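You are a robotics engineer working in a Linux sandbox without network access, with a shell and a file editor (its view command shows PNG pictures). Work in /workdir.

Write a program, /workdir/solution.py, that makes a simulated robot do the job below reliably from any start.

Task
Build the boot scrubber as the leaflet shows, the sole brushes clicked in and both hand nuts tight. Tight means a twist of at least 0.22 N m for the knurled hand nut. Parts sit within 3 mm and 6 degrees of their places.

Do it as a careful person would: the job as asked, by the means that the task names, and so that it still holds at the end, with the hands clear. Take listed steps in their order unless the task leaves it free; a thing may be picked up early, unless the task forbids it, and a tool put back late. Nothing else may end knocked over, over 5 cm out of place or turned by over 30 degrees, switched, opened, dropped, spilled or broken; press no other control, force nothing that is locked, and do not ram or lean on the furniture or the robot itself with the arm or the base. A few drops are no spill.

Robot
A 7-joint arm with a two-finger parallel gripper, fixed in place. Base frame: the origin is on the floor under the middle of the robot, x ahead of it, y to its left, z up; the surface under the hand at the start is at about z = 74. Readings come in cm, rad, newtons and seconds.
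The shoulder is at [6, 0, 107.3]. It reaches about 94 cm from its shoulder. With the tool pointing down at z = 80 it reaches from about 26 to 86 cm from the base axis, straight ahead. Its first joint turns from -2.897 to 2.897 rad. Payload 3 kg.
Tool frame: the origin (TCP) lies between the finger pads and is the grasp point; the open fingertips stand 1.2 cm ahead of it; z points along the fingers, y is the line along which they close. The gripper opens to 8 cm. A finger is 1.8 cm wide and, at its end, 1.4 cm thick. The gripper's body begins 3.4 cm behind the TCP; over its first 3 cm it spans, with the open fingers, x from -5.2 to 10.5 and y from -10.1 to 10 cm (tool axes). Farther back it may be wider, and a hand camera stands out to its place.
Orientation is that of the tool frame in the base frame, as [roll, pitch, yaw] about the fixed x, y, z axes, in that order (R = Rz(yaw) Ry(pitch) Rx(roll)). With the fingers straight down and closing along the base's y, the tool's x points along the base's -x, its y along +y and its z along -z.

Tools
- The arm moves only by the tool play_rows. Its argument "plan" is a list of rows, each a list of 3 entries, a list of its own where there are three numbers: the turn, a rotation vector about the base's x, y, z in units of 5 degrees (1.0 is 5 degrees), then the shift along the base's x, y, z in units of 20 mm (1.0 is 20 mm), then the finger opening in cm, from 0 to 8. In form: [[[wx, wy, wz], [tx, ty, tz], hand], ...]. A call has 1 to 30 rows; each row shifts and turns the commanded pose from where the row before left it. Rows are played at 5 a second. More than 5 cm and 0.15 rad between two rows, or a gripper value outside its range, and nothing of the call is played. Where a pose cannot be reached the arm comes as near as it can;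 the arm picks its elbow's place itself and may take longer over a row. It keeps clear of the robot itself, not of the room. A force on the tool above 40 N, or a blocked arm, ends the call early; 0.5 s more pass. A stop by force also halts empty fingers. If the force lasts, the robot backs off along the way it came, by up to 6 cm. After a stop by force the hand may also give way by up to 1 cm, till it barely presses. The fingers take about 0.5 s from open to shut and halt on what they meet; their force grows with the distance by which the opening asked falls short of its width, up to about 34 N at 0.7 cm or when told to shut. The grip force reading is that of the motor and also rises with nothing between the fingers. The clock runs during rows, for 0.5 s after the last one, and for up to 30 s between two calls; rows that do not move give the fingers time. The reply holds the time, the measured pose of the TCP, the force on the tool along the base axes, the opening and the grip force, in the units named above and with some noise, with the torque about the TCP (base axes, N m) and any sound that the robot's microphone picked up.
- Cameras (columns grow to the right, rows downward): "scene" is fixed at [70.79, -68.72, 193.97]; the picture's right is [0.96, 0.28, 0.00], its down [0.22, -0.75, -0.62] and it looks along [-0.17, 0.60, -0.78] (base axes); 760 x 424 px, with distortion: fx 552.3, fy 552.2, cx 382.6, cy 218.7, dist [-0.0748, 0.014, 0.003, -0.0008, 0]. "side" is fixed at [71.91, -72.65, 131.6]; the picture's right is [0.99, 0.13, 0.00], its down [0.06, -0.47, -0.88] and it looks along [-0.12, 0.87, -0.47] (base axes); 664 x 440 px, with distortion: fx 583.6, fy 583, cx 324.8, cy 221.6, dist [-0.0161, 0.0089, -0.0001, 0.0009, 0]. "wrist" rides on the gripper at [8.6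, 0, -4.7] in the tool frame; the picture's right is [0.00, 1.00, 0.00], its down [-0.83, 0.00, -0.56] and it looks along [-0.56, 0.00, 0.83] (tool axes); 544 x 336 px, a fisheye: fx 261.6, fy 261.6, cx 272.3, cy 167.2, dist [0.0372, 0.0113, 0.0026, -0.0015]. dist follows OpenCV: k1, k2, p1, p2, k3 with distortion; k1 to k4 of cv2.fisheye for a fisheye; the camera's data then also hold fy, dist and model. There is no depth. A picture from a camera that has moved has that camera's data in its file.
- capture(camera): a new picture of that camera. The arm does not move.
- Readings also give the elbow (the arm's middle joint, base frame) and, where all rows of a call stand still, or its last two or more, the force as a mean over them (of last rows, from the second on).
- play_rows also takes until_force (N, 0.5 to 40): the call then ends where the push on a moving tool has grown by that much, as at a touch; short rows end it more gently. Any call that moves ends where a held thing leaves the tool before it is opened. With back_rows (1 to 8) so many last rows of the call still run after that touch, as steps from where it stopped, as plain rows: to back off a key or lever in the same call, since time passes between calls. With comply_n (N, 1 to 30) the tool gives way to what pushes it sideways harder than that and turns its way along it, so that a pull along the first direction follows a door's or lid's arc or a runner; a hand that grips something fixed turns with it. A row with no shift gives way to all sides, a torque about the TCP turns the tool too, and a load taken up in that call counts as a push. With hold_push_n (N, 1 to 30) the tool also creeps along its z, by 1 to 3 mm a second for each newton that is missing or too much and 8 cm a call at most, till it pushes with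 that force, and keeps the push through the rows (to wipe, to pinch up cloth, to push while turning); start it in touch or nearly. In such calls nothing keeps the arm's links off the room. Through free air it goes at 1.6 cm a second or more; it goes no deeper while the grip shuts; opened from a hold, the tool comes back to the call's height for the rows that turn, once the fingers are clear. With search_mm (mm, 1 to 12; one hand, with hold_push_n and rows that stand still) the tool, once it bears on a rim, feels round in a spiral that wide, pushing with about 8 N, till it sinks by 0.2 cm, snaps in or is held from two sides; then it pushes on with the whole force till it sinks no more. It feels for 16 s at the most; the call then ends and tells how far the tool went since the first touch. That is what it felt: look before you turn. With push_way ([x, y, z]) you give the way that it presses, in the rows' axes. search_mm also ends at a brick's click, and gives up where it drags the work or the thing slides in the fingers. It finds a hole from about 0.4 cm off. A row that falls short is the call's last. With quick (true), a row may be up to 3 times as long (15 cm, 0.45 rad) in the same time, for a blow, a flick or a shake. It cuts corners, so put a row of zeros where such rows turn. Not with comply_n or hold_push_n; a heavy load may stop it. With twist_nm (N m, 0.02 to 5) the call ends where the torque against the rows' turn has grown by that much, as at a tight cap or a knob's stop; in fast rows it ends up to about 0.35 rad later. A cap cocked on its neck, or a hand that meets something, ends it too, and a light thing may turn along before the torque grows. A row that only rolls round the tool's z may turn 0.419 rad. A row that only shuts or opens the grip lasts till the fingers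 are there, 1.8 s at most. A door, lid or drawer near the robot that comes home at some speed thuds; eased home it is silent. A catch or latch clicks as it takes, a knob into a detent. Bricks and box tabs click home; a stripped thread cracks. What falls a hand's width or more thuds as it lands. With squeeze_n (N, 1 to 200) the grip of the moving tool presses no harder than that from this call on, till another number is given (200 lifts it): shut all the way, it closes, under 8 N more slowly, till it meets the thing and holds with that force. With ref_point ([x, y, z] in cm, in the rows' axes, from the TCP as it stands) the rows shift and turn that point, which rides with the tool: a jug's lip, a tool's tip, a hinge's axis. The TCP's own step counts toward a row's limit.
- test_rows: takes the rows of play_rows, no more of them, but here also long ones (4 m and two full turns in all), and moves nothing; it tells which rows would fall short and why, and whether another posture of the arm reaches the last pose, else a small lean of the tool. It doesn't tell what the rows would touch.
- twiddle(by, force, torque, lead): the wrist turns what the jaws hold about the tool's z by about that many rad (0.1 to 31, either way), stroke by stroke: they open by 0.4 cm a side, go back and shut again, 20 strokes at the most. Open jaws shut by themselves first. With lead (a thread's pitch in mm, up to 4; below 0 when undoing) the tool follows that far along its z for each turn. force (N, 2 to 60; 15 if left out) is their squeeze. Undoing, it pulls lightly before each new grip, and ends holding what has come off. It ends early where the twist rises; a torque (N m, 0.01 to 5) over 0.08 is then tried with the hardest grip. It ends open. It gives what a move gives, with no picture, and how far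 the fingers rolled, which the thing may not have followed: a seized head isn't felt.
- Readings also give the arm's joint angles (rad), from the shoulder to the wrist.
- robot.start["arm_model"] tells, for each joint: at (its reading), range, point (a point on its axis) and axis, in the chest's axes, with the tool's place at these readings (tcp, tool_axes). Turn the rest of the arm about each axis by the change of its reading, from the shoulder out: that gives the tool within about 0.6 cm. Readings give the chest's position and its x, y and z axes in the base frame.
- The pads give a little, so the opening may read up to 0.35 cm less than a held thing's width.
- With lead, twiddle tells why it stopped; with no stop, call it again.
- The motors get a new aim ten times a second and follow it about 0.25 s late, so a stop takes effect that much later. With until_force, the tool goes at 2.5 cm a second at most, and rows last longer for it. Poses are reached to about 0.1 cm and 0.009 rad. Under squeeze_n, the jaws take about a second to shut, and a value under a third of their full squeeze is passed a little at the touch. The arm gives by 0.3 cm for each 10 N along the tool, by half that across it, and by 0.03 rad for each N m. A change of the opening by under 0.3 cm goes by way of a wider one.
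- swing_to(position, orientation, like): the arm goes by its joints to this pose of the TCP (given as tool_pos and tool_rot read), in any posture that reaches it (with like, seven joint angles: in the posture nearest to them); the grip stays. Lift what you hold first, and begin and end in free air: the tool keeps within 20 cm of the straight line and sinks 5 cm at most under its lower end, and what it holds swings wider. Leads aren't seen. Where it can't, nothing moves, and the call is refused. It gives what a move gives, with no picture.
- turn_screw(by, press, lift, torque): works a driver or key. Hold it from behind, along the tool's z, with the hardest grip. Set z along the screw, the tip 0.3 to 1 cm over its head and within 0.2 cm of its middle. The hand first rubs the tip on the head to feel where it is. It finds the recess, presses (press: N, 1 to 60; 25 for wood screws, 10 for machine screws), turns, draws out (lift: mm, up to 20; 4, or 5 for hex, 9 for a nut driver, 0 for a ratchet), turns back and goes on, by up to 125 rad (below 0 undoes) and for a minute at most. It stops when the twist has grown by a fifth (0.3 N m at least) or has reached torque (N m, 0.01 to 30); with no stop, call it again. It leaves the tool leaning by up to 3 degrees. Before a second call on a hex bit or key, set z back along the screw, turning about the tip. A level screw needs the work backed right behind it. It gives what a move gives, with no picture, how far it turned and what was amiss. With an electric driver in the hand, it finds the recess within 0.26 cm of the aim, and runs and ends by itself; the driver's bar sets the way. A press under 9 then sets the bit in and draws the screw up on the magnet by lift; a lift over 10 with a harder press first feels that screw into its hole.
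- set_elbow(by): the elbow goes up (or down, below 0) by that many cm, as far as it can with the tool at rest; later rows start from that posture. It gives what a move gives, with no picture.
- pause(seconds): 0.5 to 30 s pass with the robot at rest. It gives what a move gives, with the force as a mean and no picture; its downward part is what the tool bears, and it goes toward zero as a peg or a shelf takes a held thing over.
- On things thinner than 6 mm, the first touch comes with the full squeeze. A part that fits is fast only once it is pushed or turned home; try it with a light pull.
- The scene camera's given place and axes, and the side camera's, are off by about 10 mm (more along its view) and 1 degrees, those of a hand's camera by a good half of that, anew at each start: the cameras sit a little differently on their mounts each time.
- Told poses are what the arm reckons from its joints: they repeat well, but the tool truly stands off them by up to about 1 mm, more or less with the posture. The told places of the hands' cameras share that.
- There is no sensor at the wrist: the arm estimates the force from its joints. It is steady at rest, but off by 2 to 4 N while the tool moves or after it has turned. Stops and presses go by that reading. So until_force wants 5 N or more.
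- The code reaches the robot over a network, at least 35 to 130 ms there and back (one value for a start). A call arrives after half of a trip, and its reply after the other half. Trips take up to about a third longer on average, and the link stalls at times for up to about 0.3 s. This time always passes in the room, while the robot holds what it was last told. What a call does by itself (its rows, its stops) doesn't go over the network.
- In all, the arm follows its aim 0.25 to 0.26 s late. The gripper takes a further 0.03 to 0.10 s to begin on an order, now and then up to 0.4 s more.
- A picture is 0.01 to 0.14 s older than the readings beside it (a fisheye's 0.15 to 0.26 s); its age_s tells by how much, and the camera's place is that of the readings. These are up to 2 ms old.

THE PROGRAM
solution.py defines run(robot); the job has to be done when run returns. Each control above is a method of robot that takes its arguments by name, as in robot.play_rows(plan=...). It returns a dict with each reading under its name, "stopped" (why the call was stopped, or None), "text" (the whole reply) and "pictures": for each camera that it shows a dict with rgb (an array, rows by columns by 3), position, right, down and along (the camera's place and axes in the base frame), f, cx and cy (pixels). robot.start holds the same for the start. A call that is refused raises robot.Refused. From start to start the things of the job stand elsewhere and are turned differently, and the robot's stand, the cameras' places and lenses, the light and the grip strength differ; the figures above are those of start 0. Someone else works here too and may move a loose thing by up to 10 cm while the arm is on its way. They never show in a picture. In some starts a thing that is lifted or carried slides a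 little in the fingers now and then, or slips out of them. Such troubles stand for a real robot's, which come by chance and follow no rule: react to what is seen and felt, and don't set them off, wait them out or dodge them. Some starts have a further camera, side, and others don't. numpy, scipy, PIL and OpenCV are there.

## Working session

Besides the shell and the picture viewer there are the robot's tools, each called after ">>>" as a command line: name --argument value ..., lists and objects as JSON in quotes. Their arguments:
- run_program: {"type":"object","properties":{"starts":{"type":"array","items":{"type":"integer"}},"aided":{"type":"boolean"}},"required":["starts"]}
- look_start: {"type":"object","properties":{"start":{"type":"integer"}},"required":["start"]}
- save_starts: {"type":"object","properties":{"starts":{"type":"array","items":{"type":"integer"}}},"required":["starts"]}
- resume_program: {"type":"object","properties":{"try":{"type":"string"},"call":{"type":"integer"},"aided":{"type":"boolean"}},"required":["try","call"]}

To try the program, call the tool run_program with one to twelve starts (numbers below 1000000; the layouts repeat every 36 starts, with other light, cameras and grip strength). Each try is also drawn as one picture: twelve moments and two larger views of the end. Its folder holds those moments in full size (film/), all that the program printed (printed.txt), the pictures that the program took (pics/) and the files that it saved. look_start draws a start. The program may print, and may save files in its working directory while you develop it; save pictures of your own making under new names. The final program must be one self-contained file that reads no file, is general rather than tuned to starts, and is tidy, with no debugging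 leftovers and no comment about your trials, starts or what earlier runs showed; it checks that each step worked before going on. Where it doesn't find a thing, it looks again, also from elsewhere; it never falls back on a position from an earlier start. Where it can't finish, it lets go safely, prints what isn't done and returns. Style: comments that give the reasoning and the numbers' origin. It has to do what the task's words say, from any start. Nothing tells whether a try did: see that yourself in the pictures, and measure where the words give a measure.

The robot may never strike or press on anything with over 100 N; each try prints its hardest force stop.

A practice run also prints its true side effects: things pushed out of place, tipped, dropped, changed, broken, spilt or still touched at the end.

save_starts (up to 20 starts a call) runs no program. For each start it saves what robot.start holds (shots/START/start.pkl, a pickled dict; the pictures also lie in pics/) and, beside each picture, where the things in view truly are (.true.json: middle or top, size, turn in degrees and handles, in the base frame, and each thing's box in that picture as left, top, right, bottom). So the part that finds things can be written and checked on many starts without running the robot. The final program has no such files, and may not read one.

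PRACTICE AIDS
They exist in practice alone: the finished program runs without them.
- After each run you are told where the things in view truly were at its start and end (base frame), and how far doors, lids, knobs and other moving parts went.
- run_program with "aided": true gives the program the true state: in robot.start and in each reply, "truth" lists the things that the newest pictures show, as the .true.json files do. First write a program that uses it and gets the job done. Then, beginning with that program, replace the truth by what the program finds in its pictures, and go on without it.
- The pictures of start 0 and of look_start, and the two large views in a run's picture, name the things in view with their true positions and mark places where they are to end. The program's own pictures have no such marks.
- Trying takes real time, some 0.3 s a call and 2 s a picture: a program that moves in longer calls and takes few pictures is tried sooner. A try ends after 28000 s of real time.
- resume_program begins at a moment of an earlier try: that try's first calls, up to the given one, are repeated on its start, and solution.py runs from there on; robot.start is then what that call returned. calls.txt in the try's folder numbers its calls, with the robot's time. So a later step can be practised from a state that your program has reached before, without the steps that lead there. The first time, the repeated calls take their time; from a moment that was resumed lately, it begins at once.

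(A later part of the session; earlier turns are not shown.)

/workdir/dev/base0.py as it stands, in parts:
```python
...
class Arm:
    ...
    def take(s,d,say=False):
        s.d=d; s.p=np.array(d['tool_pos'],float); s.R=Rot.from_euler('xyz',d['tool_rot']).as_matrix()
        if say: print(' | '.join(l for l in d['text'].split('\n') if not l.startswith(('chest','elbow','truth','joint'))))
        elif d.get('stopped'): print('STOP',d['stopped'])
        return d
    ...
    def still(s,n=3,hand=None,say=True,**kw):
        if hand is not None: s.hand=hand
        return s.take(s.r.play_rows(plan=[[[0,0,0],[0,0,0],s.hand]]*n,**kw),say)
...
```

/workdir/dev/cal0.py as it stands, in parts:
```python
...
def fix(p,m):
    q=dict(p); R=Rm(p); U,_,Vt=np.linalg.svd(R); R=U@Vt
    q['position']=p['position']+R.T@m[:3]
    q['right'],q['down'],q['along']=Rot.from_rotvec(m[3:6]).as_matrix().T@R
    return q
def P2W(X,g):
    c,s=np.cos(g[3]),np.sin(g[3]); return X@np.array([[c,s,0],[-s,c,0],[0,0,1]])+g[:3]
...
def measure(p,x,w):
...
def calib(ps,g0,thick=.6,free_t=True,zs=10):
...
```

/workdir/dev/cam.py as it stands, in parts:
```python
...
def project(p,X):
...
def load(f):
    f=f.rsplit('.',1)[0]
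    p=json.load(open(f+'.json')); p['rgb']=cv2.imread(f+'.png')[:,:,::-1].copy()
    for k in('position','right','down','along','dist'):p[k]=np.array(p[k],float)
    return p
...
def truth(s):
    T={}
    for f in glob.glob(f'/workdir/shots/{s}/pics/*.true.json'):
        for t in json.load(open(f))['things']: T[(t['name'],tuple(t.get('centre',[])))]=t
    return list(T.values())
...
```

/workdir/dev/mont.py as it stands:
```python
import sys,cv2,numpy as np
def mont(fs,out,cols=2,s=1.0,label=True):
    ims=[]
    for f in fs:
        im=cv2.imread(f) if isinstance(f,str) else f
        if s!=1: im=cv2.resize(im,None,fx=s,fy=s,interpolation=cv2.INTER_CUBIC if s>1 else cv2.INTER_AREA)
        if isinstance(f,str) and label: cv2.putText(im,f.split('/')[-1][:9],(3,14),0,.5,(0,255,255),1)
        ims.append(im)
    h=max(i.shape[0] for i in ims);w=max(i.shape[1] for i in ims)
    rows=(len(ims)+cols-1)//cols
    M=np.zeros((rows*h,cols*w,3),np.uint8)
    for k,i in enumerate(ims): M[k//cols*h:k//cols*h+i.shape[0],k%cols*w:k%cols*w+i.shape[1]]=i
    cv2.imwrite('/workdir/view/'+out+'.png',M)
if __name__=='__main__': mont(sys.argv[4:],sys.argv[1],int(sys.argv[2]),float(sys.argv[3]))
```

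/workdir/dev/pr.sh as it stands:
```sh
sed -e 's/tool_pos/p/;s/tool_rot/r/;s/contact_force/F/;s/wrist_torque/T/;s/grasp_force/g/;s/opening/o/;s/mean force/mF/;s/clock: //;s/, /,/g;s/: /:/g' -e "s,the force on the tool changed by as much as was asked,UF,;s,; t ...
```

```bash
cd /workdir; sh dev/pr.sh $(ls -d runs/* | tail -1)/printed.txt | sed 's/| mF:[^|]*//'| cut -c1-260
```

```text
105.3 | p:[53.0,17.85,87.62] | r:[3.14,-0.003,-3.14] | F:[0.9,-1.9,0.1] | T:[0.1,0.03,0.04] | o:3.72 | g:25.8
108.6 | p:[52.96,17.83,87.63] | r:[3.138,-0.004,0.505] | F:[-5.5,3.6,8.7] | T:[-0.06,-1.02,0.37] | o:5.02 | g:0.1
     q [0.325,0.195,0.038,2.396,-0.019,0.548,-3.269] [6.109,-0.349]
109.6 | p:[52.99,17.79,87.64] | r:[3.138,-0.004,0.499] | F:[-4.0,1.5,8.7] | T:[-0.12,-1.07,0.44] | o:3.67 | g:25.7
113.1 | p:[53.02,17.77,87.54] | r:[3.136,-0.003,1.576] | F:[9.6,-9.6,-14.6] | T:[-0.04,1.59,-0.75] | o:3.67 | g:26.3
     q [1.005,0.246,-0.621,2.389,0.271,0.562,1.735] [0.873,-5.585]
117.3 | p:[52.99,17.88,87.52] | r:[3.136,0.0,0.449] | F:[0.8,0.0,0.1] | T:[0.01,0.08,0.0] | o:4.99 | g:0.1
     q [0.323,0.199,0.04,2.391,-0.026,0.55,-3.204] [5.934,-0.524]
118.8 | p:[53.03,17.8,87.54] | r:[3.137,0.0,0.433] | F:[2.7,-2.0,0.8] | T:[-0.03,0.13,0.02] | o:3.62 | g:26.2
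122.7 | p:[53.03,17.82,87.44] | r:[3.137,0.002,1.515] | F:[9.4,-11.8,-13.3] | T:[0.05,1.33,-0.71] | o:3.62 | g:25.9
     q [1.014,0.251,-0.627,2.388,0.269,0.56,1.799] [0.698,-5.76]
132.3 | p:[53.0,17.83,87.3] | r:[3.138,0.0,1.512] | F:[9.8,-11.4,-12.0] | T:[-0.15,1.44,-0.72] | o:3.62 | g:26.1
     q [1.011,0.255,-0.623,2.388,0.279,0.56,1.794] [0.698,-5.76]
141.5 | p:[53.03,17.86,87.16] | r:[3.134,0.002,1.508] | F:[12.1,-9.7,-15.4] | T:[-0.05,1.66,-0.79] | o:3.62 | g:25.5
     q [0.979,0.253,-0.592,2.388,0.26,0.552,1.815] [0.698,-5.76]
150.3 | p:[53.0,17.86,87.03] | r:[3.138,0.004,1.515] | F:[10.5,-11.0,-14.9] | T:[0.22,1.68,-0.74] | o:3.65 | g:25.8
     q [0.981,0.258,-0.593,2.388,0.265,0.553,1.801] [0.873,-5.76]
159.9 | p:[53.01,17.88,86.88] | r:[3.138,0.002,1.518] | F:[9.9,-6.9,-13.1] | T:[0.12,1.71,-0.86] | o:3.65 | g:25.5
     q [0.983,0.262,-0.593,2.386,0.274,0.552,1.792] [0.698,-5.76]
169.1 | p:[52.99,17.85,86.73] | r:[3.138,0.002,1.508] | F:[11.1,-10.2,-14.1] | T:[-0.11,1.5,-0.73] | o:3.67 | g:26.0
     q [1.014,0.272,-0.623,2.386,0.298,0.55,1.785] [0.698,-5.76]
175.2 | p:[52.98,17.87,86.72] | r:[3.142,-0.002,0.227] | F:[-1.0,-1.3,1.0] | T:[0.08,-0.12,0.17] | o:3.7 | g:26.4 | stopped in row 2:the torque grew by the amount asked =meas
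     q [0.284,0.218,0.077,2.395,-0.033,0.527,-2.981] [5.76,-0.698]
free roll
177.0 | p:[52.98,17.87,86.72] | r:[3.141,-0.002,0.223] | F:[-1.3,-1.1,0.9] | T:[0.04,-0.14,0.13] | o:4.99 | g:0.1
178.0 | p:[52.98,17.85,86.71] | r:[-3.14,-0.002,-0.26] | F:[-0.8,0.5,1.4] | T:[0.01,-0.17,0.1] | o:4.99 | g:0.0
     q [0.339,0.218,0.023,2.393,-0.009,0.529,-2.512] [5.236,-1.222]
179.8 | p:[53.0,17.83,86.72] | r:[-3.14,0.0,-0.859] | F:[-0.5,0.2,0.4] | T:[0.1,-0.11,0.07] | o:4.99 | g:0.0
     q [0.407,0.218,-0.042,2.393,0.019,0.529,-1.934] [4.712,-1.745]
180.9 | p:[53.0,17.82,86.72] | r:[-3.14,0.0,-0.857] | F:[-0.3,-0.1,0.6] | T:[0.15,-0.08,0.07] | o:4.99 | g:0.1
182.3 | p:[53.03,17.84,86.72] | r:[-3.138,0.0,-0.855] | F:[-0.4,0.3,1.2] | T:[0.04,-0.16,0.08] | o:3.72 | g:26.5
183.1 | p:[53.03,17.84,86.72] | r:[-3.138,0.0,-0.901] | F:[-0.2,-0.5,0.4] | T:[0.15,-0.1,0.13] | o:3.72 | g:26.1
183.8 | p:[53.03,17.84,86.72] | r:[-3.138,0.0,-0.955] | F:[0.5,-0.2,-0.3] | T:[0.11,0.02,0.16] | o:3.72 | g:25.7
184.6 | p:[53.03,17.84,86.71] | r:[-3.138,0.0,-1.005] | F:[0.2,-0.3,0.0] | T:[0.12,-0.03,0.08] | o:3.72 | g:25.8
185.4 | p:[53.03,17.84,86.71] | r:[-3.138,0.0,-1.049] | F:[0.0,0.0,0.5] | T:[0.13,0.05,0.08] | o:3.72 | g:25.8
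186.2 | p:[53.02,17.84,86.71] | r:[-3.138,0.0,-1.1] | F:[0.2,-0.6,-1.1] | T:[0.12,0.06,0.2] | o:3.72 | g:26.0
186.9 | p:[53.02,17.84,86.71] | r:[-3.138,0.0,-1.155] | F:[0.1,-0.1,-0.3] | T:[0.08,0.0,0.22] | o:3.72 | g:26.3
187.7 | p:[53.02,17.84,86.71] | r:[-3.138,0.0,-1.203] | F:[0.1,-0.7,-0.6] | T:[0.09,-0.04,0.13] | o:3.72 | g:25.9
188.5 | p:[53.02,17.84,86.71] | r:[-3.138,0.0,-1.257] | F:[0.0,-0.1,-0.6] | T:[0.05,0.06,0.19] | o:3.72 | g:25.9
189.2 | p:[53.02,17.84,86.71] | r:[-3.138,0.0,-1.302] | F:[-0.9,-0.4,-0.8] | T:[0.13,-0.02,0.05] | o:3.72 | g:26.3
190.0 | p:[53.01,17.84,86.71] | r:[-3.138,0.0,-1.353] | F:[-1.2,0.1,-0.5] | T:[-0.01,0.0,0.12] | o:3.72 | g:26.5
190.8 | p:[53.01,17.84,86.71] | r:[-3.138,-0.001,-1.402] | F:[-0.6,-0.8,-0.9] | T:[0.05,-0.02,0.14] | o:3.72 | g:26.0
191.6 | p:[53.01,17.84,86.71] | r:[-3.138,0.0,-1.45] | F:[-0.5,-1.0,-0.6] | T:[0.0,-0.01,0.13] | o:3.72 | g:25.8
192.3 | p:[53.01,17.84,86.7] | r:[-3.138,0.0,-1.499] | F:[0.1,0.2,-0.8] | T:[-0.14,0.03,0.11] | o:3.72 | g:26.0
193.1 | p:[53.01,17.84,86.7] | r:[-3.138,0.0,-1.553] | F:[0.6,-0.4,-1.0] | T:[-0.08,-0.01,0.08] | o:3.72 | g:26.4
194.1 | p:[53.01,17.84,86.7] | r:[-3.138,0.0,-1.604] | F:[1.8,-1.2,-1.9] | T:[-0.09,0.12,0.16] | o:3.72 | g:25.7
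194.8 | p:[53.0,17.84,86.7] | r:[-3.138,0.0,-1.646] | F:[1.9,-1.7,-2.2] | T:[0.03,0.03,0.13] | o:3.72 | g:25.7
196.0 | p:[53.0,17.84,86.7] | r:[-3.138,0.0,-1.656] | F:[1.7,-1.4,-2.5] | T:[0.03,-0.03,0.1] | o:5.02 | g:0.1
```

```bash
cd /workdir; cat dev/base0.py > solution.py; cat >> solution.py <<'E'
def run(robot):
    a=Arm.__new__(Arm); a.r=robot; a.hand=0; a.take(robot.pause(seconds=.5),True)
    def roll(by,dz=0,step=.41,say=True,still=0,**kw):
        n=int(np.ceil(abs(by)/step))
        d=a.take(robot.play_rows(plan=[[[0,0,-np.degrees(by)/5/n],[0,0,dz/2/n],a.hand]]*n+[[[0,0,0],[0,0,0],a.hand]]*still,**kw),say)
        return d
    for k in range(7):
        a.still(1,hand=5,say=False)
        q=a.d['joint angles'][6]
        roll(-3.4-q,say=k<2)
        a.still(1,hand=0,say=k<2)
        d=roll(5.2,-5.2/6.283*.2)
    robot.capture(camera='wrist')
    print('free roll')
    a.still(2,hand=5); q=a.d['joint angles'][6]; roll(-3.4-q)
    for s in (.03,.03,.06,.1,.2): roll(s)
    a.still(3,hand=0)
    for k in range(30):
        d=roll(.16,-.16/6.283*.2,step=.08)
    robot.capture(camera='wrist')
    a.still(2,hand=5)
E
```

```text
(no output)
```

>>> resume_program --try "006_start15" --call 79

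```text
start 15: the program ran to its end; ended at 207 s after 70 calls; force stops 0; side effects: none; picture: runs/010_start15/film.png
truly, at the start (base frame, cm): spacer sleeve middle [42.4, -31.7, 75.0], turned -145.0 degrees; bristle ring middle [51.6, 43.9, 75.8], turned -120.0 degrees; bristle ring middle [64.5, 30.5, 75.8], turned 79.0 degrees; bristle ring middle [36.7, 41.9, 75.8], turned 149.0 degrees; spacer sleeve middle [68.1, 12.0, 75.0], turned 162.0 degrees; bristle ring middle [52.1, 33.4, 75.8], turned 8.0 degrees; bristle ring middle [43.6, 55.1, 75.2], turned -87.0 degrees; bristle ring middle [32.7, 27.2, 75.5], turned -46.0 degrees; mud bar middle [38.0, -18.0, 76.8], turned -90.0 degrees; sole brush middle [79.3, -22.2, 75.9], turned -49.0 degrees; sole brush middle [62.0, -29.5, 76.5], turned -87.0 degrees; sole brush middle [51.2, -32.6, 75.9], turned 173.0 degrees; sole brush middle [63.0, -12.5, 76.5], turned 77.0 degrees; knurled hand nut middle [52.3, -16.8, 75.6], turned -114.0 degrees; knurled hand nut middle [30.6, 13.3, 75.0], turned 36.0 degrees; boot scrubber plate middle [50.5, 9.0, 80.3], turned -90.0 degrees
truly, at the end (base frame, cm): spacer sleeve middle [42.4, -31.7, 75.0], turned -145.0 degrees; bristle ring middle [51.6, 43.9, 75.8], turned -120.0 degrees; bristle ring middle [53.0, 17.9, 81.0], turned 79.0 degrees; bristle ring middle [53.0, 17.9, 83.3], turned 148.0 degrees; bristle ring middle [53.0, 17.9, 78.6], turned 6.0 degrees; bristle ring middle [43.6, 55.1, 75.2], turned -87.0 degrees; bristle ring middle [32.7, 27.2, 75.5], turned -46.0 degrees; mud bar middle [38.0, -18.0, 76.8], turned -90.0 degrees; sole brush middle [79.3, -22.2, 75.9], turned -49.0 degrees; sole brush middle [62.0, -29.5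, 76.5], turned -87.0 degrees; sole brush middle [51.2, -32.6, 75.9], turned 173.0 degrees; sole brush middle [50.2, 9.1, 77.3], turned 90.0 degrees; knurled hand nut middle [53.0, 17.9, 85.6], turned -154.0 degrees; knurled hand nut middle [30.6, 13.3, 75.0], turned 36.0 degrees; boot scrubber plate middle [50.5, 9.1, 80.3], turned -90.0 degrees; scrubber parts board middle [50.5, 9.0, 74.8], turned -90.0 degrees
25] | opening: 3.62 | grasp_force: 26.5
clock: 195.2 | tool_pos: [52.96, 17.87, 86.7] | tool_rot: [-3.142, -0.002, -3.033] | contact_force: [2.3, -2.2, 1.1] | wrist_torque: [0.07, -0.02, 0.57] | opening: 3.7 | grasp_force: 26.3
clock: 196.1 | tool_pos: [52.96, 17.88, 86.7] | tool_rot: [-3.14, -0.002, 3.079] | contact_force: [-2.8, -1.5, -0.7] | wrist_torque: [-0.09, -0.04, 0.34] | opening: 3.72 | grasp_force: 25.3
clock: 197.1 | tool_pos: [52.99, 17.88, 86.71] | tool_rot: [3.142, -0.002, 2.916] | contact_force: [-0.2, -1.6, -0.9] | wrist_torque: [-0.11, -0.08, 0.09] | opening: 3.67 | grasp_force: 26.0
clock: 198.1 | tool_pos: [53.0, 17.88, 86.71] | tool_rot: [-3.142, -0.002, 2.772] | contact_force: [0.9, -2.8, -2.3] | wrist_torque: [0.01, 0.03, 0.33] | opening: 3.65 | grasp_force: 26.5
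clock: 199.0 | tool_pos: [52.98, 17.89, 86.71] | tool_rot: [3.142, 0.0, 2.602] | contact_force: [2.3, -0.5, -1.6] | wrist_torque: [-0.3, 0.39, 0.32] | opening: 3.72 | grasp_force: 26.5
clock: 200.0 | tool_pos: [52.97, 17.91, 86.72] | tool_rot: [3.141, 0.0, 2.436] | contact_force: [2.3, -3.7, -3.0] | wrist_torque: [0.44, 0.24, 0.12] | opening: 3.7 | grasp_force: 25.9
clock: 201.0 | tool_pos: [53.01, 17.88, 86.7] | tool_rot: [3.14, 0.001, 2.29] | contact_force: [5.2, -2.5, -4.4] | wrist_torque: [-0.07, 0.72, 0.49] | opening: 3.62 | grasp_force: 25.5
clock: 201.9 | tool_pos: [52.95, 17.96, 86.7] | tool_rot: [-3.141, 0.002, 2.124] | contact_force: [4.4, -1.2, -5.0] | wrist_torque: [0.01, 0.11, 0.02] | opening: 3.72 | grasp_force: 26.0
clock: 202.9 | tool_pos: [52.99, 17.89, 86.72] | tool_rot: [-3.141, 0.002, 1.958] | contact_force: [3.4, -3.0, -5.3] | wrist_torque: [0.05, 0.21, 0.13] | opening: 3.72 | grasp_force: 25.5
clock: 203.9 | tool_pos: [52.99, 17.9, 86.73] | tool_rot: [-3.142, 0.0, 1.8] | contact_force: [1.0, -4.3, -3.4] | wrist_torque: [0.11, 0.29, -0.16] | opening: 3.62 | grasp_force: 25.9
clock: 204.9 | tool_pos: [53.0, 17.88, 86.73] | tool_rot: [3.14, 0.002, 1.644] | contact_force: [2.6, -5.1, -4.4] | wrist_torque: [0.21, 0.49, 0.18] | opening: 3.7 | grasp_force: 26.1
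clock: 205.8 | tool_pos: [53.01, 17.89, 86.73] | tool_rot: [3.14, 0.001, 1.484] | contact_force: [3.6, -3.6, -5.8] | wrist_torque: [0.13, 0.61, 0.05] | opening: 3.72 | grasp_force: 26.0
clock: 207.1 | tool_pos: [53.01, 17.89, 86.73] | tool_rot: [3.14, 0.002, 1.471] | contact_force: [3.1, -3.4, -6.5] | mean force: [3.22, -3.48, -6.14] | wrist_torque: [0.12, 0.58, -0.3] | opening: 5.02 | grasp_force: 0.1
```

```bash
cd /workdir; sh dev/pr.sh $(ls -d runs/* | tail -1)/printed.txt | sed 's/| mF:[^|]*//'| cut -c1-260
```

```text
105.3 | p:[53.0,17.85,87.62] | r:[3.14,-0.003,-3.14] | F:[0.9,-1.9,0.1] | T:[0.1,0.03,0.04] | o:3.72 | g:25.8
108.6 | p:[52.96,17.83,87.63] | r:[3.138,-0.004,0.505] | F:[-5.5,3.6,8.7] | T:[-0.06,-1.02,0.37] | o:5.02 | g:0.1
109.6 | p:[52.99,17.79,87.64] | r:[3.138,-0.004,0.499] | F:[-4.0,1.5,8.7] | T:[-0.12,-1.07,0.44] | o:3.67 | g:25.7
112.7 | p:[53.01,17.77,87.54] | r:[3.136,0.004,1.574] | F:[5.0,-6.9,-6.4] | T:[0.05,0.33,-0.32] | o:3.67 | g:26.3
117.1 | p:[53.01,17.88,87.54] | r:[3.135,0.002,0.427] | F:[-4.5,4.4,8.2] | T:[-0.13,-0.83,0.3] | o:4.99 | g:0.0
118.5 | p:[53.01,17.83,87.54] | r:[3.135,0.003,0.426] | F:[-2.8,2.0,9.1] | T:[-0.15,-0.79,0.36] | o:3.62 | g:25.7
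121.7 | p:[53.02,17.82,87.45] | r:[3.136,0.004,1.506] | F:[5.5,-6.8,-3.6] | T:[0.07,0.56,-0.27] | o:3.62 | g:26.3
130.9 | p:[53.01,17.82,87.32] | r:[3.138,0.0,1.511] | F:[5.7,-7.8,-1.8] | T:[-0.02,0.68,-0.33] | o:3.62 | g:26.0
140.2 | p:[53.02,17.83,87.18] | r:[3.138,0.002,1.505] | F:[6.6,-6.2,-6.8] | T:[-0.06,0.59,-0.31] | o:3.62 | g:25.6
149.4 | p:[53.03,17.84,87.06] | r:[3.136,0.0,1.501] | F:[4.8,-6.8,-3.0] | T:[-0.11,0.76,-0.18] | o:3.65 | g:25.8
158.7 | p:[53.0,17.77,86.88] | r:[-3.141,0.004,1.502] | F:[5.3,-5.3,-7.0] | T:[-0.2,0.57,-0.37] | o:3.65 | g:26.2
166.9 | p:[52.99,17.84,86.72] | r:[3.136,0.003,1.489] | F:[6.1,-5.0,-6.8] | T:[-0.4,0.68,-0.27] | o:3.67 | g:26.4
free roll
168.0 | p:[52.98,17.9,86.7] | r:[3.14,0.0,1.496] | F:[4.4,-2.8,-7.0] | T:[-0.35,0.66,-0.11] | o:4.99 | g:0.0
171.3 | p:[52.95,17.88,86.69] | r:[3.135,0.003,0.405] | F:[-5.1,3.9,9.8] | T:[-0.04,-0.91,0.46] | o:4.99 | g:0.2
172.1 | p:[52.95,17.89,86.69] | r:[3.135,0.003,0.379] | F:[-5.0,3.9,9.8] | T:[-0.03,-0.85,0.48] | o:4.99 | g:0.0
172.9 | p:[52.96,17.89,86.69] | r:[3.134,0.004,0.349] | F:[-5.7,4.4,9.7] | T:[-0.07,-0.91,0.48] | o:4.99 | g:0.0
173.6 | p:[52.96,17.88,86.69] | r:[3.134,0.004,0.29] | F:[-4.7,3.1,9.0] | T:[0.01,-0.89,0.43] | o:4.99 | g:0.1
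174.4 | p:[53.01,17.88,86.71] | r:[3.136,-0.004,0.187] | F:[-5.8,3.6,8.9] | T:[0.02,-1.0,0.47] | o:4.99 | g:0.0
175.2 | p:[53.01,17.87,86.7] | r:[3.138,-0.003,-0.016] | F:[-5.5,2.1,8.9] | T:[0.01,-0.87,0.46] | o:4.99 | g:0.0
176.6 | p:[53.01,17.87,86.7] | r:[3.138,-0.003,-0.014] | F:[-5.9,2.6,8.6] | T:[-0.07,-0.88,0.48] | o:3.62 | g:26.2
177.5 | p:[53.02,17.87,86.7] | r:[3.138,-0.001,-0.173] | F:[-5.6,3.3,9.2] | T:[-0.13,-0.96,0.47] | o:3.62 | g:26.2
178.5 | p:[53.02,17.87,86.7] | r:[3.138,-0.002,-0.337] | F:[-5.5,3.5,8.3] | T:[-0.18,-1.04,0.38] | o:3.62 | g:26.1
179.5 | p:[53.02,17.87,86.69] | r:[3.138,-0.002,-0.496] | F:[-6.2,3.5,8.6] | T:[-0.17,-1.01,0.4] | o:3.62 | g:26.1
180.4 | p:[53.02,17.87,86.69] | r:[3.138,-0.002,-0.653] | F:[-4.9,3.0,9.1] | T:[0.05,-0.86,0.43] | o:3.62 | g:26.0
181.4 | p:[53.02,17.87,86.69] | r:[3.139,0.0,-0.81] | F:[-4.8,2.6,9.3] | T:[0.06,-0.91,0.41] | o:3.62 | g:25.7
182.4 | p:[53.03,17.87,86.68] | r:[3.138,0.0,-0.97] | F:[-5.1,4.5,8.2] | T:[-0.14,-0.83,0.58] | o:3.62 | g:25.8
183.3 | p:[53.03,17.87,86.68] | r:[3.138,0.0,-1.133] | F:[-4.9,2.5,8.3] | T:[-0.02,-0.7,0.62] | o:3.62 | g:26.1
184.3 | p:[53.03,17.87,86.68] | r:[3.138,-0.002,-1.288] | F:[-4.1,3.4,7.0] | T:[0.11,-0.82,0.52] | o:3.62 | g:25.6
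185.3 | p:[53.03,17.87,86.68] | r:[3.14,-0.002,-1.449] | F:[-4.9,2.5,7.6] | T:[0.14,-0.78,0.69] | o:3.62 | g:26.0
186.4 | p:[53.03,17.87,86.68] | r:[3.14,-0.002,-1.602] | F:[-0.7,3.0,5.3] | T:[-0.07,-0.48,0.74] | o:3.62 | g:26.9
187.4 | p:[53.03,17.87,86.68] | r:[-3.141,-0.002,-1.753] | F:[-3.3,0.5,4.9] | T:[-0.06,-0.62,0.83] | o:3.62 | g:26.2
188.3 | p:[53.03,17.88,86.68] | r:[3.14,-0.002,-1.91] | F:[-2.8,1.5,5.1] | T:[0.08,-0.45,1.14] | o:3.65 | g:26.3
189.3 | p:[53.03,17.87,86.69] | r:[-3.141,0.0,-2.082] | F:[-1.8,1.3,4.4] | T:[0.13,-0.49,0.67] | o:3.72 | g:26.2
190.3 | p:[53.03,17.89,86.7] | r:[-3.141,0.0,-2.246] | F:[0.4,-0.2,4.9] | T:[-0.17,-0.51,0.33] | o:3.72 | g:26.1
191.3 | p:[53.06,17.9,86.7] | r:[-3.14,0.002,-2.398] | F:[1.1,1.8,2.9] | T:[-0.27,-0.62,0.46] | o:3.62 | g:25.7
192.2 | p:[53.03,17.87,86.7] | r:[3.14,-0.004,-2.56] | F:[-0.4,0.7,2.8] | T:[-0.22,-0.53,0.6] | o:3.72 | g:26.3
193.2 | p:[53.02,17.86,86.7] | r:[-3.142,-0.002,-2.726] | F:[-0.9,0.3,1.7] | T:[0.07,-0.3,0.33] | o:3.72 | g:25.9
194.2 | p:[53.05,17.87,86.7] | r:[-3.141,-0.001,-2.889] | F:[0.0,0.3,1.1] | T:[-0.01,-0.2,0.25] | o:3.62 | g:26.5
195.2 | p:[52.96,17.87,86.7] | r:[-3.142,-0.002,-3.033] | F:[2.3,-2.2,1.1] | T:[0.07,-0.02,0.57] | o:3.7 | g:26.3
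196.1 | p:[52.96,17.88,86.7] | r:[-3.14,-0.002,3.079] | F:[-2.8,-1.5,-0.7] | T:[-0.09,-0.04,0.34] | o:3.72 | g:25.3
197.1 | p:[52.99,17.88,86.71] | r:[3.142,-0.002,2.916] | F:[-0.2,-1.6,-0.9] | T:[-0.11,-0.08,0.09] | o:3.67 | g:26.0
198.1 | p:[53.0,17.88,86.71] | r:[-3.142,-0.002,2.772] | F:[0.9,-2.8,-2.3] | T:[0.01,0.03,0.33] | o:3.65 | g:26.5
199.0 | p:[52.98,17.89,86.71] | r:[3.142,0.0,2.602] | F:[2.3,-0.5,-1.6] | T:[-0.3,0.39,0.32] | o:3.72 | g:26.5
200.0 | p:[52.97,17.91,86.72] | r:[3.141,0.0,2.436] | F:[2.3,-3.7,-3.0] | T:[0.44,0.24,0.12] | o:3.7 | g:25.9
201.0 | p:[53.01,17.88,86.7] | r:[3.14,0.001,2.29] | F:[5.2,-2.5,-4.4] | T:[-0.07,0.72,0.49] | o:3.62 | g:25.5
201.9 | p:[52.95,17.96,86.7] | r:[-3.141,0.002,2.124] | F:[4.4,-1.2,-5.0] | T:[0.01,0.11,0.02] | o:3.72 | g:26.0
202.9 | p:[52.99,17.89,86.72] | r:[-3.141,0.002,1.958] | F:[3.4,-3.0,-5.3] | T:[0.05,0.21,0.13] | o:3.72 | g:25.5
203.9 | p:[52.99,17.9,86.73] | r:[-3.142,0.0,1.8] | F:[1.0,-4.3,-3.4] | T:[0.11,0.29,-0.16] | o:3.62 | g:25.9
204.9 | p:[53.0,17.88,86.73] | r:[3.14,0.002,1.644] | F:[2.6,-5.1,-4.4] | T:[0.21,0.49,0.18] | o:3.7 | g:26.1
205.8 | p:[53.01,17.89,86.73] | r:[3.14,0.001,1.484] | F:[3.6,-3.6,-5.8] | T:[0.13,0.61,0.05] | o:3.72 | g:26.0
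207.1 | p:[53.01,17.89,86.73] | r:[3.14,0.002,1.471] | F:[3.1,-3.4,-6.5] | T:[0.12,0.58,-0.3] | o:5.02 | g:0.1
```

```bash
cd /workdir/dev; python3 mont.py a 5 0.62 ../shots/{1,2,3,4,5,6,7,8,9,10,13,14,17,21,24,27,28,30,35,38}/pics/000_wrist.png
python3 - <<'E'
from cal0 import *
ps=[load(f'../runs/005_start15/pics/{n:03d}_wrist.png') for n in(22,24,27,29,32,34,36,39,41,43,46,49,54,65)]
g=[50.5,9,74.6,-np.pi/2]
calib(ps,g,.8,False); calib(ps[:6],g,.8,False); calib(ps[6:],g,.8,False); calib(ps,g,.8,False,.001)
for s in range(36):
    for t in truth(s):
        if 'cloth' in t['name']: continue
        c=np.array(t['centre']); r=np.hypot(c[0]-6,c[1]); az=np.degrees(np.arctan2(c[1],c[0]-6))
        if r>82.5 or r<30: print(s,t['name'][-5:],round(r,1),'rel',round((t['yaw']-az+90)%180-90) if 'brush' in t['name'] else '','t',t['tilt'],end=' ; ')
E
```

```text
rms [(161, 0.38), (154, 0.35), (164, 0.21), (155, 0.29), (163, 0.25), (156, 0.26), (150, 0.23), (126, 0.36), (77, 0.36), (81, 0.26), (144, 0.55), (54, 0.34), (85, 0.33), (136, 0.33)]
mount [-0.259  0.077  0.705] [-0.084  0.61  -0.245] plate [50.489  9.112 74.341] -89.997 thick 0.800 bias -0.01
rms [(161, 0.18), (154, 0.24), (164, 0.17), (156, 0.26), (163, 0.26), (155, 0.3)]
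mount [-0.305 -0.032  0.795] [-0.149  0.706 -0.535] plate [50.476  9.105 74.076] -89.668 thick 0.800 bias 0.51
rms [(149, 0.27), (127, 0.36), (77, 0.34), (81, 0.38), (144, 0.32), (54, 0.28), (85, 0.26), (135, 0.25)]
mount [-0.242  0.111  0.737] [ 0.035  0.577 -0.228] plate [50.476  9.131 74.355] -90.025 thick 0.800 bias -0.34
rms [(160, 0.77), (154, 0.33), (164, 0.21), (157, 0.33), (163, 0.19), (156, 0.27), (149, 0.25), (127, 0.36), (79, 0.51), (82, 0.53), (144, 0.44), (54, 0.35), (42, 0.61), (134, 0.24)]
mount [-0.264  0.253  0.507] [ 0.029  0.624 -0.256] plate [50.485  9.116 74.6  ] -89.989 thick 0.800 bias -0.17
0 leeve 84.5 rel  t 21 ; 6 brush 85.1 rel 29 t 0 ; 6 brush 83.6 rel -75 t 0 ; 7 d nut 29.5 rel  t 0 ; 9 brush 89.3 rel 40 t 0 ; 10 leeve 88.3 rel  t 0 ; 10 brush 84.8 rel 53 t 0 ; 11  ring 24.3 rel  t 6 ; 11  ring 29.5 rel  t 6 ; 12  ring 23.5 rel  t 7 ; 15 d nut 28.0 rel  t 0 ; 16  ring 82.6 rel  t 0 ; 16 brush 82.8 rel 79 t 0 ; 17 brush 85.6 rel -42 t 0 ; 19 brush 83.9 rel -87 t 8 ; 20 leeve 83.0 rel  t 0 ; 21 brush 85.0 rel 65 t 4 ; 23 brush 86.5 rel -84 t 0 ; 24 brush 82.7 rel -30 t 15 ; 24 brush 86.1 rel 29 t 5 ; 24 d nut 85.5 rel  t 0 ; 25 leeve 87.9 rel  t 0 ; 25 brush 83.8 rel -34 t 8 ; 26 d nut 84.4 rel  t 19 ; 27 d bar 30.0 rel  t 0 ; 27 d nut 22.8 rel  t 0 ; 30 brush 82.9 rel -33 t 10 ; 32 brush 83.0 rel -18 t 0 ; 33 leeve 87.3 rel  t 0 ; 33 brush 83.2 rel -61 t 0 ; 34  ring 83.6 rel  t 0 ; 35  ring 83.5 rel  t 0 ; 35 brush 83.2 rel -52 t 0 ; 
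```

View /workdir/view/a.png

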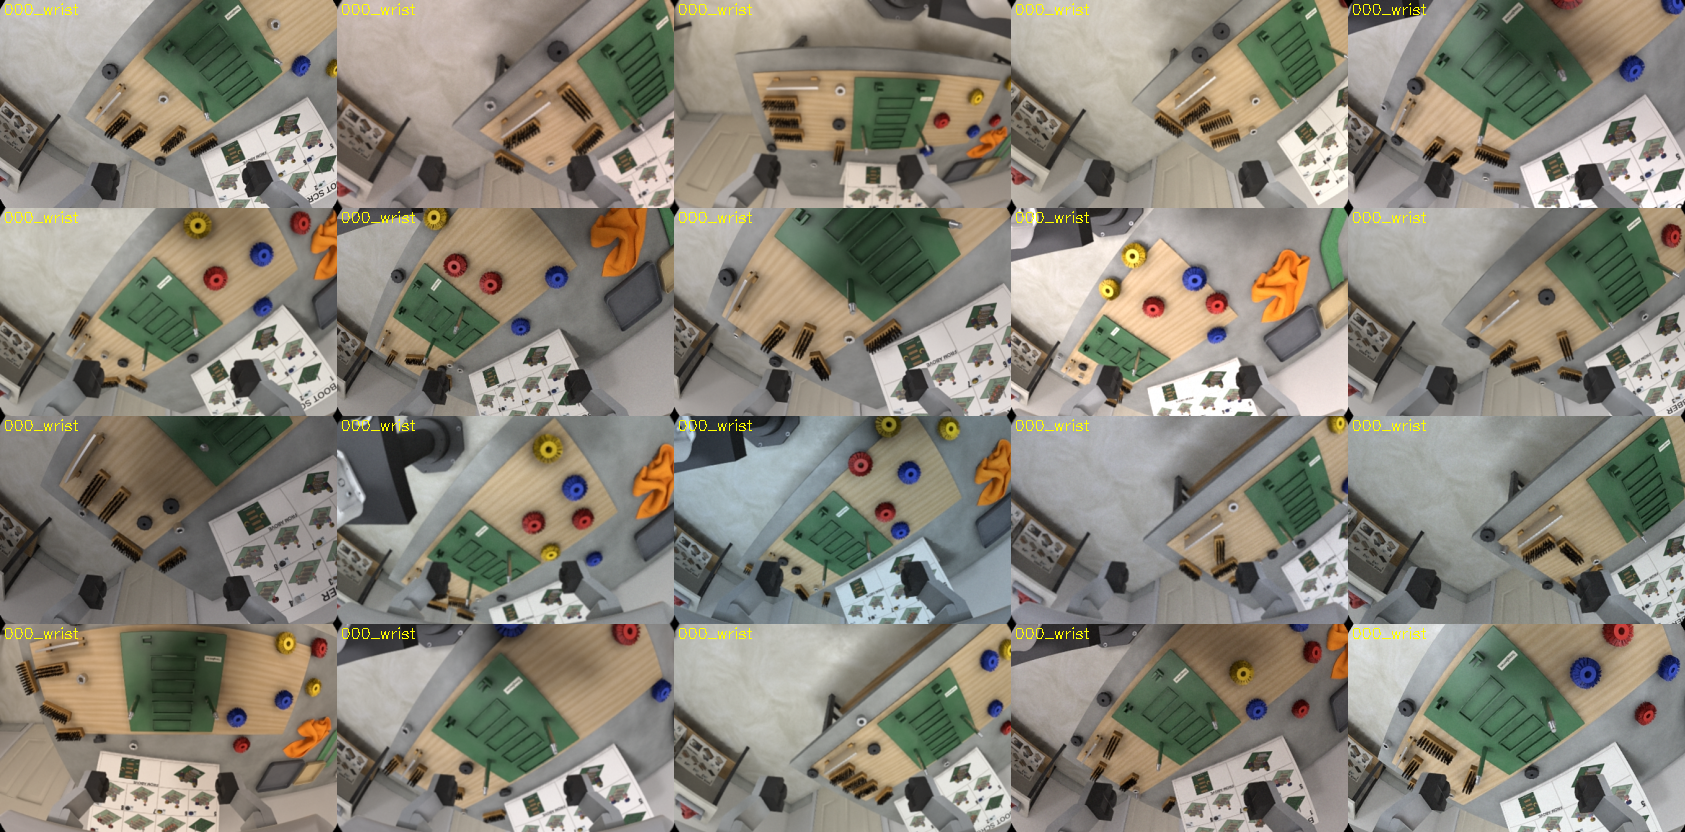

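```bash
cd /workdir/dev; cat > cal1.py <<'E'
from cal0 import *
def fix2(p,x):
    q=fix(p,x[:6]); q['f']=p['f']*(1+x[12]);q['fy']=p['fy']*(1+x[12]);q['cx']=p['cx']+x[13];q['cy']=p['cy']+x[14];q['dist']=p['dist']+[x[15],0,0,0]; return q
def cal(ps,sig,name):
    x=np.r_[np.load('x15.npy'),0,0,0,0,0]; x[8]=74.5;x[10]=.6
    M=[measure(p,x,2.5) for p in ps]
    def res(x,split=False):
        r=[]
        for p,(P,f,q,n) in zip(ps,M):
            P=P.copy();P[:,2]=np.where(f,0,x[10])
            r.append(((project(fix2(p,x),P2W(P,x[6:10]))-q)*n).sum(1)+x[11]+f*x[16])
        if split: return r
        return np.concatenate(r+[(x[[8,10,11,12,13,14,15,16]]-[74.6,.8,0,0,0,0,0,0])/sig])
    S=least_squares(res,x,loss='soft_l1',f_scale=.4,x_scale='jac'); x=S.x
    print(name,'rms %.3f'%np.sqrt(np.mean(np.concatenate(res(x,True))**2)),'mount',x[:3].round(2),np.degrees(x[3:6]).round(2),'plate',x[6:9].round(2),np.degrees(x[9]).round(2),'th,bias,f,cx,cy,k1,b2',x[10:].round(3))
ps=[load(f'../runs/005_start15/pics/{n:03d}_wrist.png') for n in(22,24,27,29,32,34,36,39,41,43,46,49,54,65)]
e=1e-6
cal(ps,[10,e,1,e,e,e,e,e],'base')
cal(ps,[10,e,1,1,e,e,e,e],'f')
cal(ps,[10,e,1,1,100,100,e,e],'f,c')
cal(ps,[10,e,1,1,100,100,1,e],'f,c,k')
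cal(ps,[10,1,1,1,100,100,1,e],'f,c,k,t')
cal(ps,[10,1,1,1,100,100,1,1],'all')
cal(ps,[10,e,1,1,100,100,e,1],'f,c,b2')
cal(ps,[10,e,1,e,e,e,e,1],'b2')
E
python3 cal1.py
```

```text
base rms 0.371 mount [-0.26  0.07  0.71] [-0.08  0.62 -0.25] plate [50.49  9.11 74.34] -89.99 th,bias,f,cx,cy,k1,b2 [ 0.8   -0.012  0.    -0.    -0.    -0.    -0.   ]
f rms 0.368 mount [-0.27  0.08  0.67] [-0.08  0.62 -0.25] plate [50.49  9.11 74.34] -89.99 th,bias,f,cx,cy,k1,b2 [ 0.8   -0.066  0.002 -0.    -0.    -0.    -0.   ]
f,c rms 0.361 mount [-0.28  0.06  0.66] [ 0.25  0.44 -0.26] plate [50.49  9.11 74.36] -89.98 th,bias,f,cx,cy,k1,b2 [ 0.8   -0.102  0.002 -0.967 -1.758 -0.    -0.   ]
f,c,k rms 0.360 mount [-0.28  0.06  0.67] [ 0.13  0.49 -0.26] plate [50.49  9.11 74.37] -89.97 th,bias,f,cx,cy,k1,b2 [ 0.8   -0.226  0.003 -0.75  -1.184 -0.003 -0.   ]
f,c,k,t rms 0.317 mount [-0.27  0.06  0.85] [-0.01  0.51 -0.24] plate [50.48  9.11 74.9 ] -90.01 th,bias,f,cx,cy,k1,b2 [ 0.165  0.084 -0.002 -0.511 -0.309 -0.002  0.   ]
all rms 0.317 mount [-0.26  0.06  0.84] [-0.01  0.49 -0.24] plate [50.48  9.11 74.96] -90.01 th,bias,f,cx,cy,k1,b2 [ 0.119  0.059 -0.002 -0.559 -0.343 -0.002  0.121]
f,c,b2 rms 0.348 mount [-0.29  0.06  0.77] [ 0.16  0.5  -0.25] plate [50.49  9.11 74.31] -89.98 th,bias,f,cx,cy,k1,b2 [ 8.000e-01  3.600e-02 -1.000e-03 -7.410e-01 -1.203e+00 -0.000e+00
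 -4.310e-01]
b2 rms 0.351 mount [-0.28  0.08  0.75] [-0.06  0.65 -0.25] plate [50.49  9.11 74.29] -89.98 th,bias,f,cx,cy,k1,b2 [ 0.8   0.03 -0.   -0.   -0.   -0.   -0.47]
```

```bash
cd /workdir/dev; cat > cal2.py <<'E'
from cal0 import *
from mont import mont
x=np.load('x15.npy')
ims=[]
for f,P in (('005_start15/pics/049',[-12,-13.5,0]),('004_start15/pics/035',[-12,-13.5,0]),('004_start15/pics/040',[12,13.5,0]),('005_start15/pics/046',[12,13.5,0]),('006_start15/pics/032',[-8.8,2.5,9.6]),('005_start15/pics/041',[-8.8,2.5,10.5]),('005_start15/pics/039',[-8.8,2.5,10.5]),('005_start15/pics/049',[-6,-11.5,2])):
    p=fix(load(f'../runs/{f}_wrist.png'),x[:6]); g=x[6:10].copy(); g[2]=74.6
    u=project(p,P2W(np.array(P,float),g)).round().astype(int); r=36;S=6
    im=cv2.resize(p['rgb'][u[1]-r:u[1]+r,u[0]-r:u[0]+r,::-1],None,fx=S,fy=S,interpolation=cv2.INTER_CUBIC); im=cv2.convertScaleAbs(im,alpha=1.4)
    for z in ((0,.8) if P[2]==0 else (9.6,11.4)):
        v=(project(p,P2W(np.array([P[0],P[1],z]),g))-u+r+.5)*S
        cv2.circle(im,tuple(v.astype(int)),2,(0,0,255),-1)
    ims.append(im)
mont(ims,'a',4)
ps=[load(f'../runs/005_start15/pics/{n:03d}_wrist.png') for n in(22,24,27,29,32,34,36,39,41,43,46,49,54,65)]
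M=[measure(p,x,2.5) for p in ps]
def res(y):
    r=[]
    for i,(p,(P,f,q,n)) in enumerate(zip(ps,M)):
        P=P.copy();P[:,2]=np.where(f,0,y[10]); d=y[12+6*i:18+6*i]
        r.append(((project(fix(p,y[:6]+d),P2W(P,y[6:10]))-q)*n).sum(1)+y[11]); r.append(d/np.array([.05]*3+[.002]*3))
    return np.concatenate(r)
S=least_squares(res,np.r_[x,np.zeros(6*len(ps))],loss='soft_l1',f_scale=.4,x_scale='jac'); y=S.x
print(np.sqrt(np.mean(S.fun**2)),y[:12].round(3)); print((y[12:].reshape(-1,6)*[1,1,1,57,57,57]).round(2))
E
python3 cal2.py
```

```text
0.26499168095665904 [-2.2600e-01  6.9000e-02  7.6200e-01 -1.0000e-03  1.0000e-02 -4.0000e-03
  5.0489e+01  9.1240e+00  7.4731e+01 -1.5710e+00  3.4600e-01  4.9000e-02]
[[ 0.01 -0.03  0.01  0.03  0.05  0.02]
 [ 0.01  0.01 -0.   -0.05  0.01 -0.02]
 [ 0.01  0.    0.   -0.04 -0.   -0.03]
 [ 0.01  0.01  0.03 -0.03  0.01  0.01]
 [ 0.    0.01 -0.   -0.01  0.    0.08]
 [ 0.01 -0.01 -0.02  0.06 -0.    0.  ]
 [-0.01 -0.01  0.    0.04 -0.02 -0.02]
 [ 0.01 -0.   -0.01  0.03  0.02 -0.  ]
 [-0.02  0.    0.   -0.02 -0.01 -0.  ]
 [-0.   -0.   -0.   -0.02  0.01  0.02]
 [-0.01 -0.01 -0.01 -0.    0.   -0.03]
 [-0.01 -0.01  0.    0.02 -0.02  0.02]
 [-0.01  0.    0.02 -0.01 -0.02 -0.02]
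 [-0.    0.02 -0.02  0.01 -0.02  0.  ]]
```

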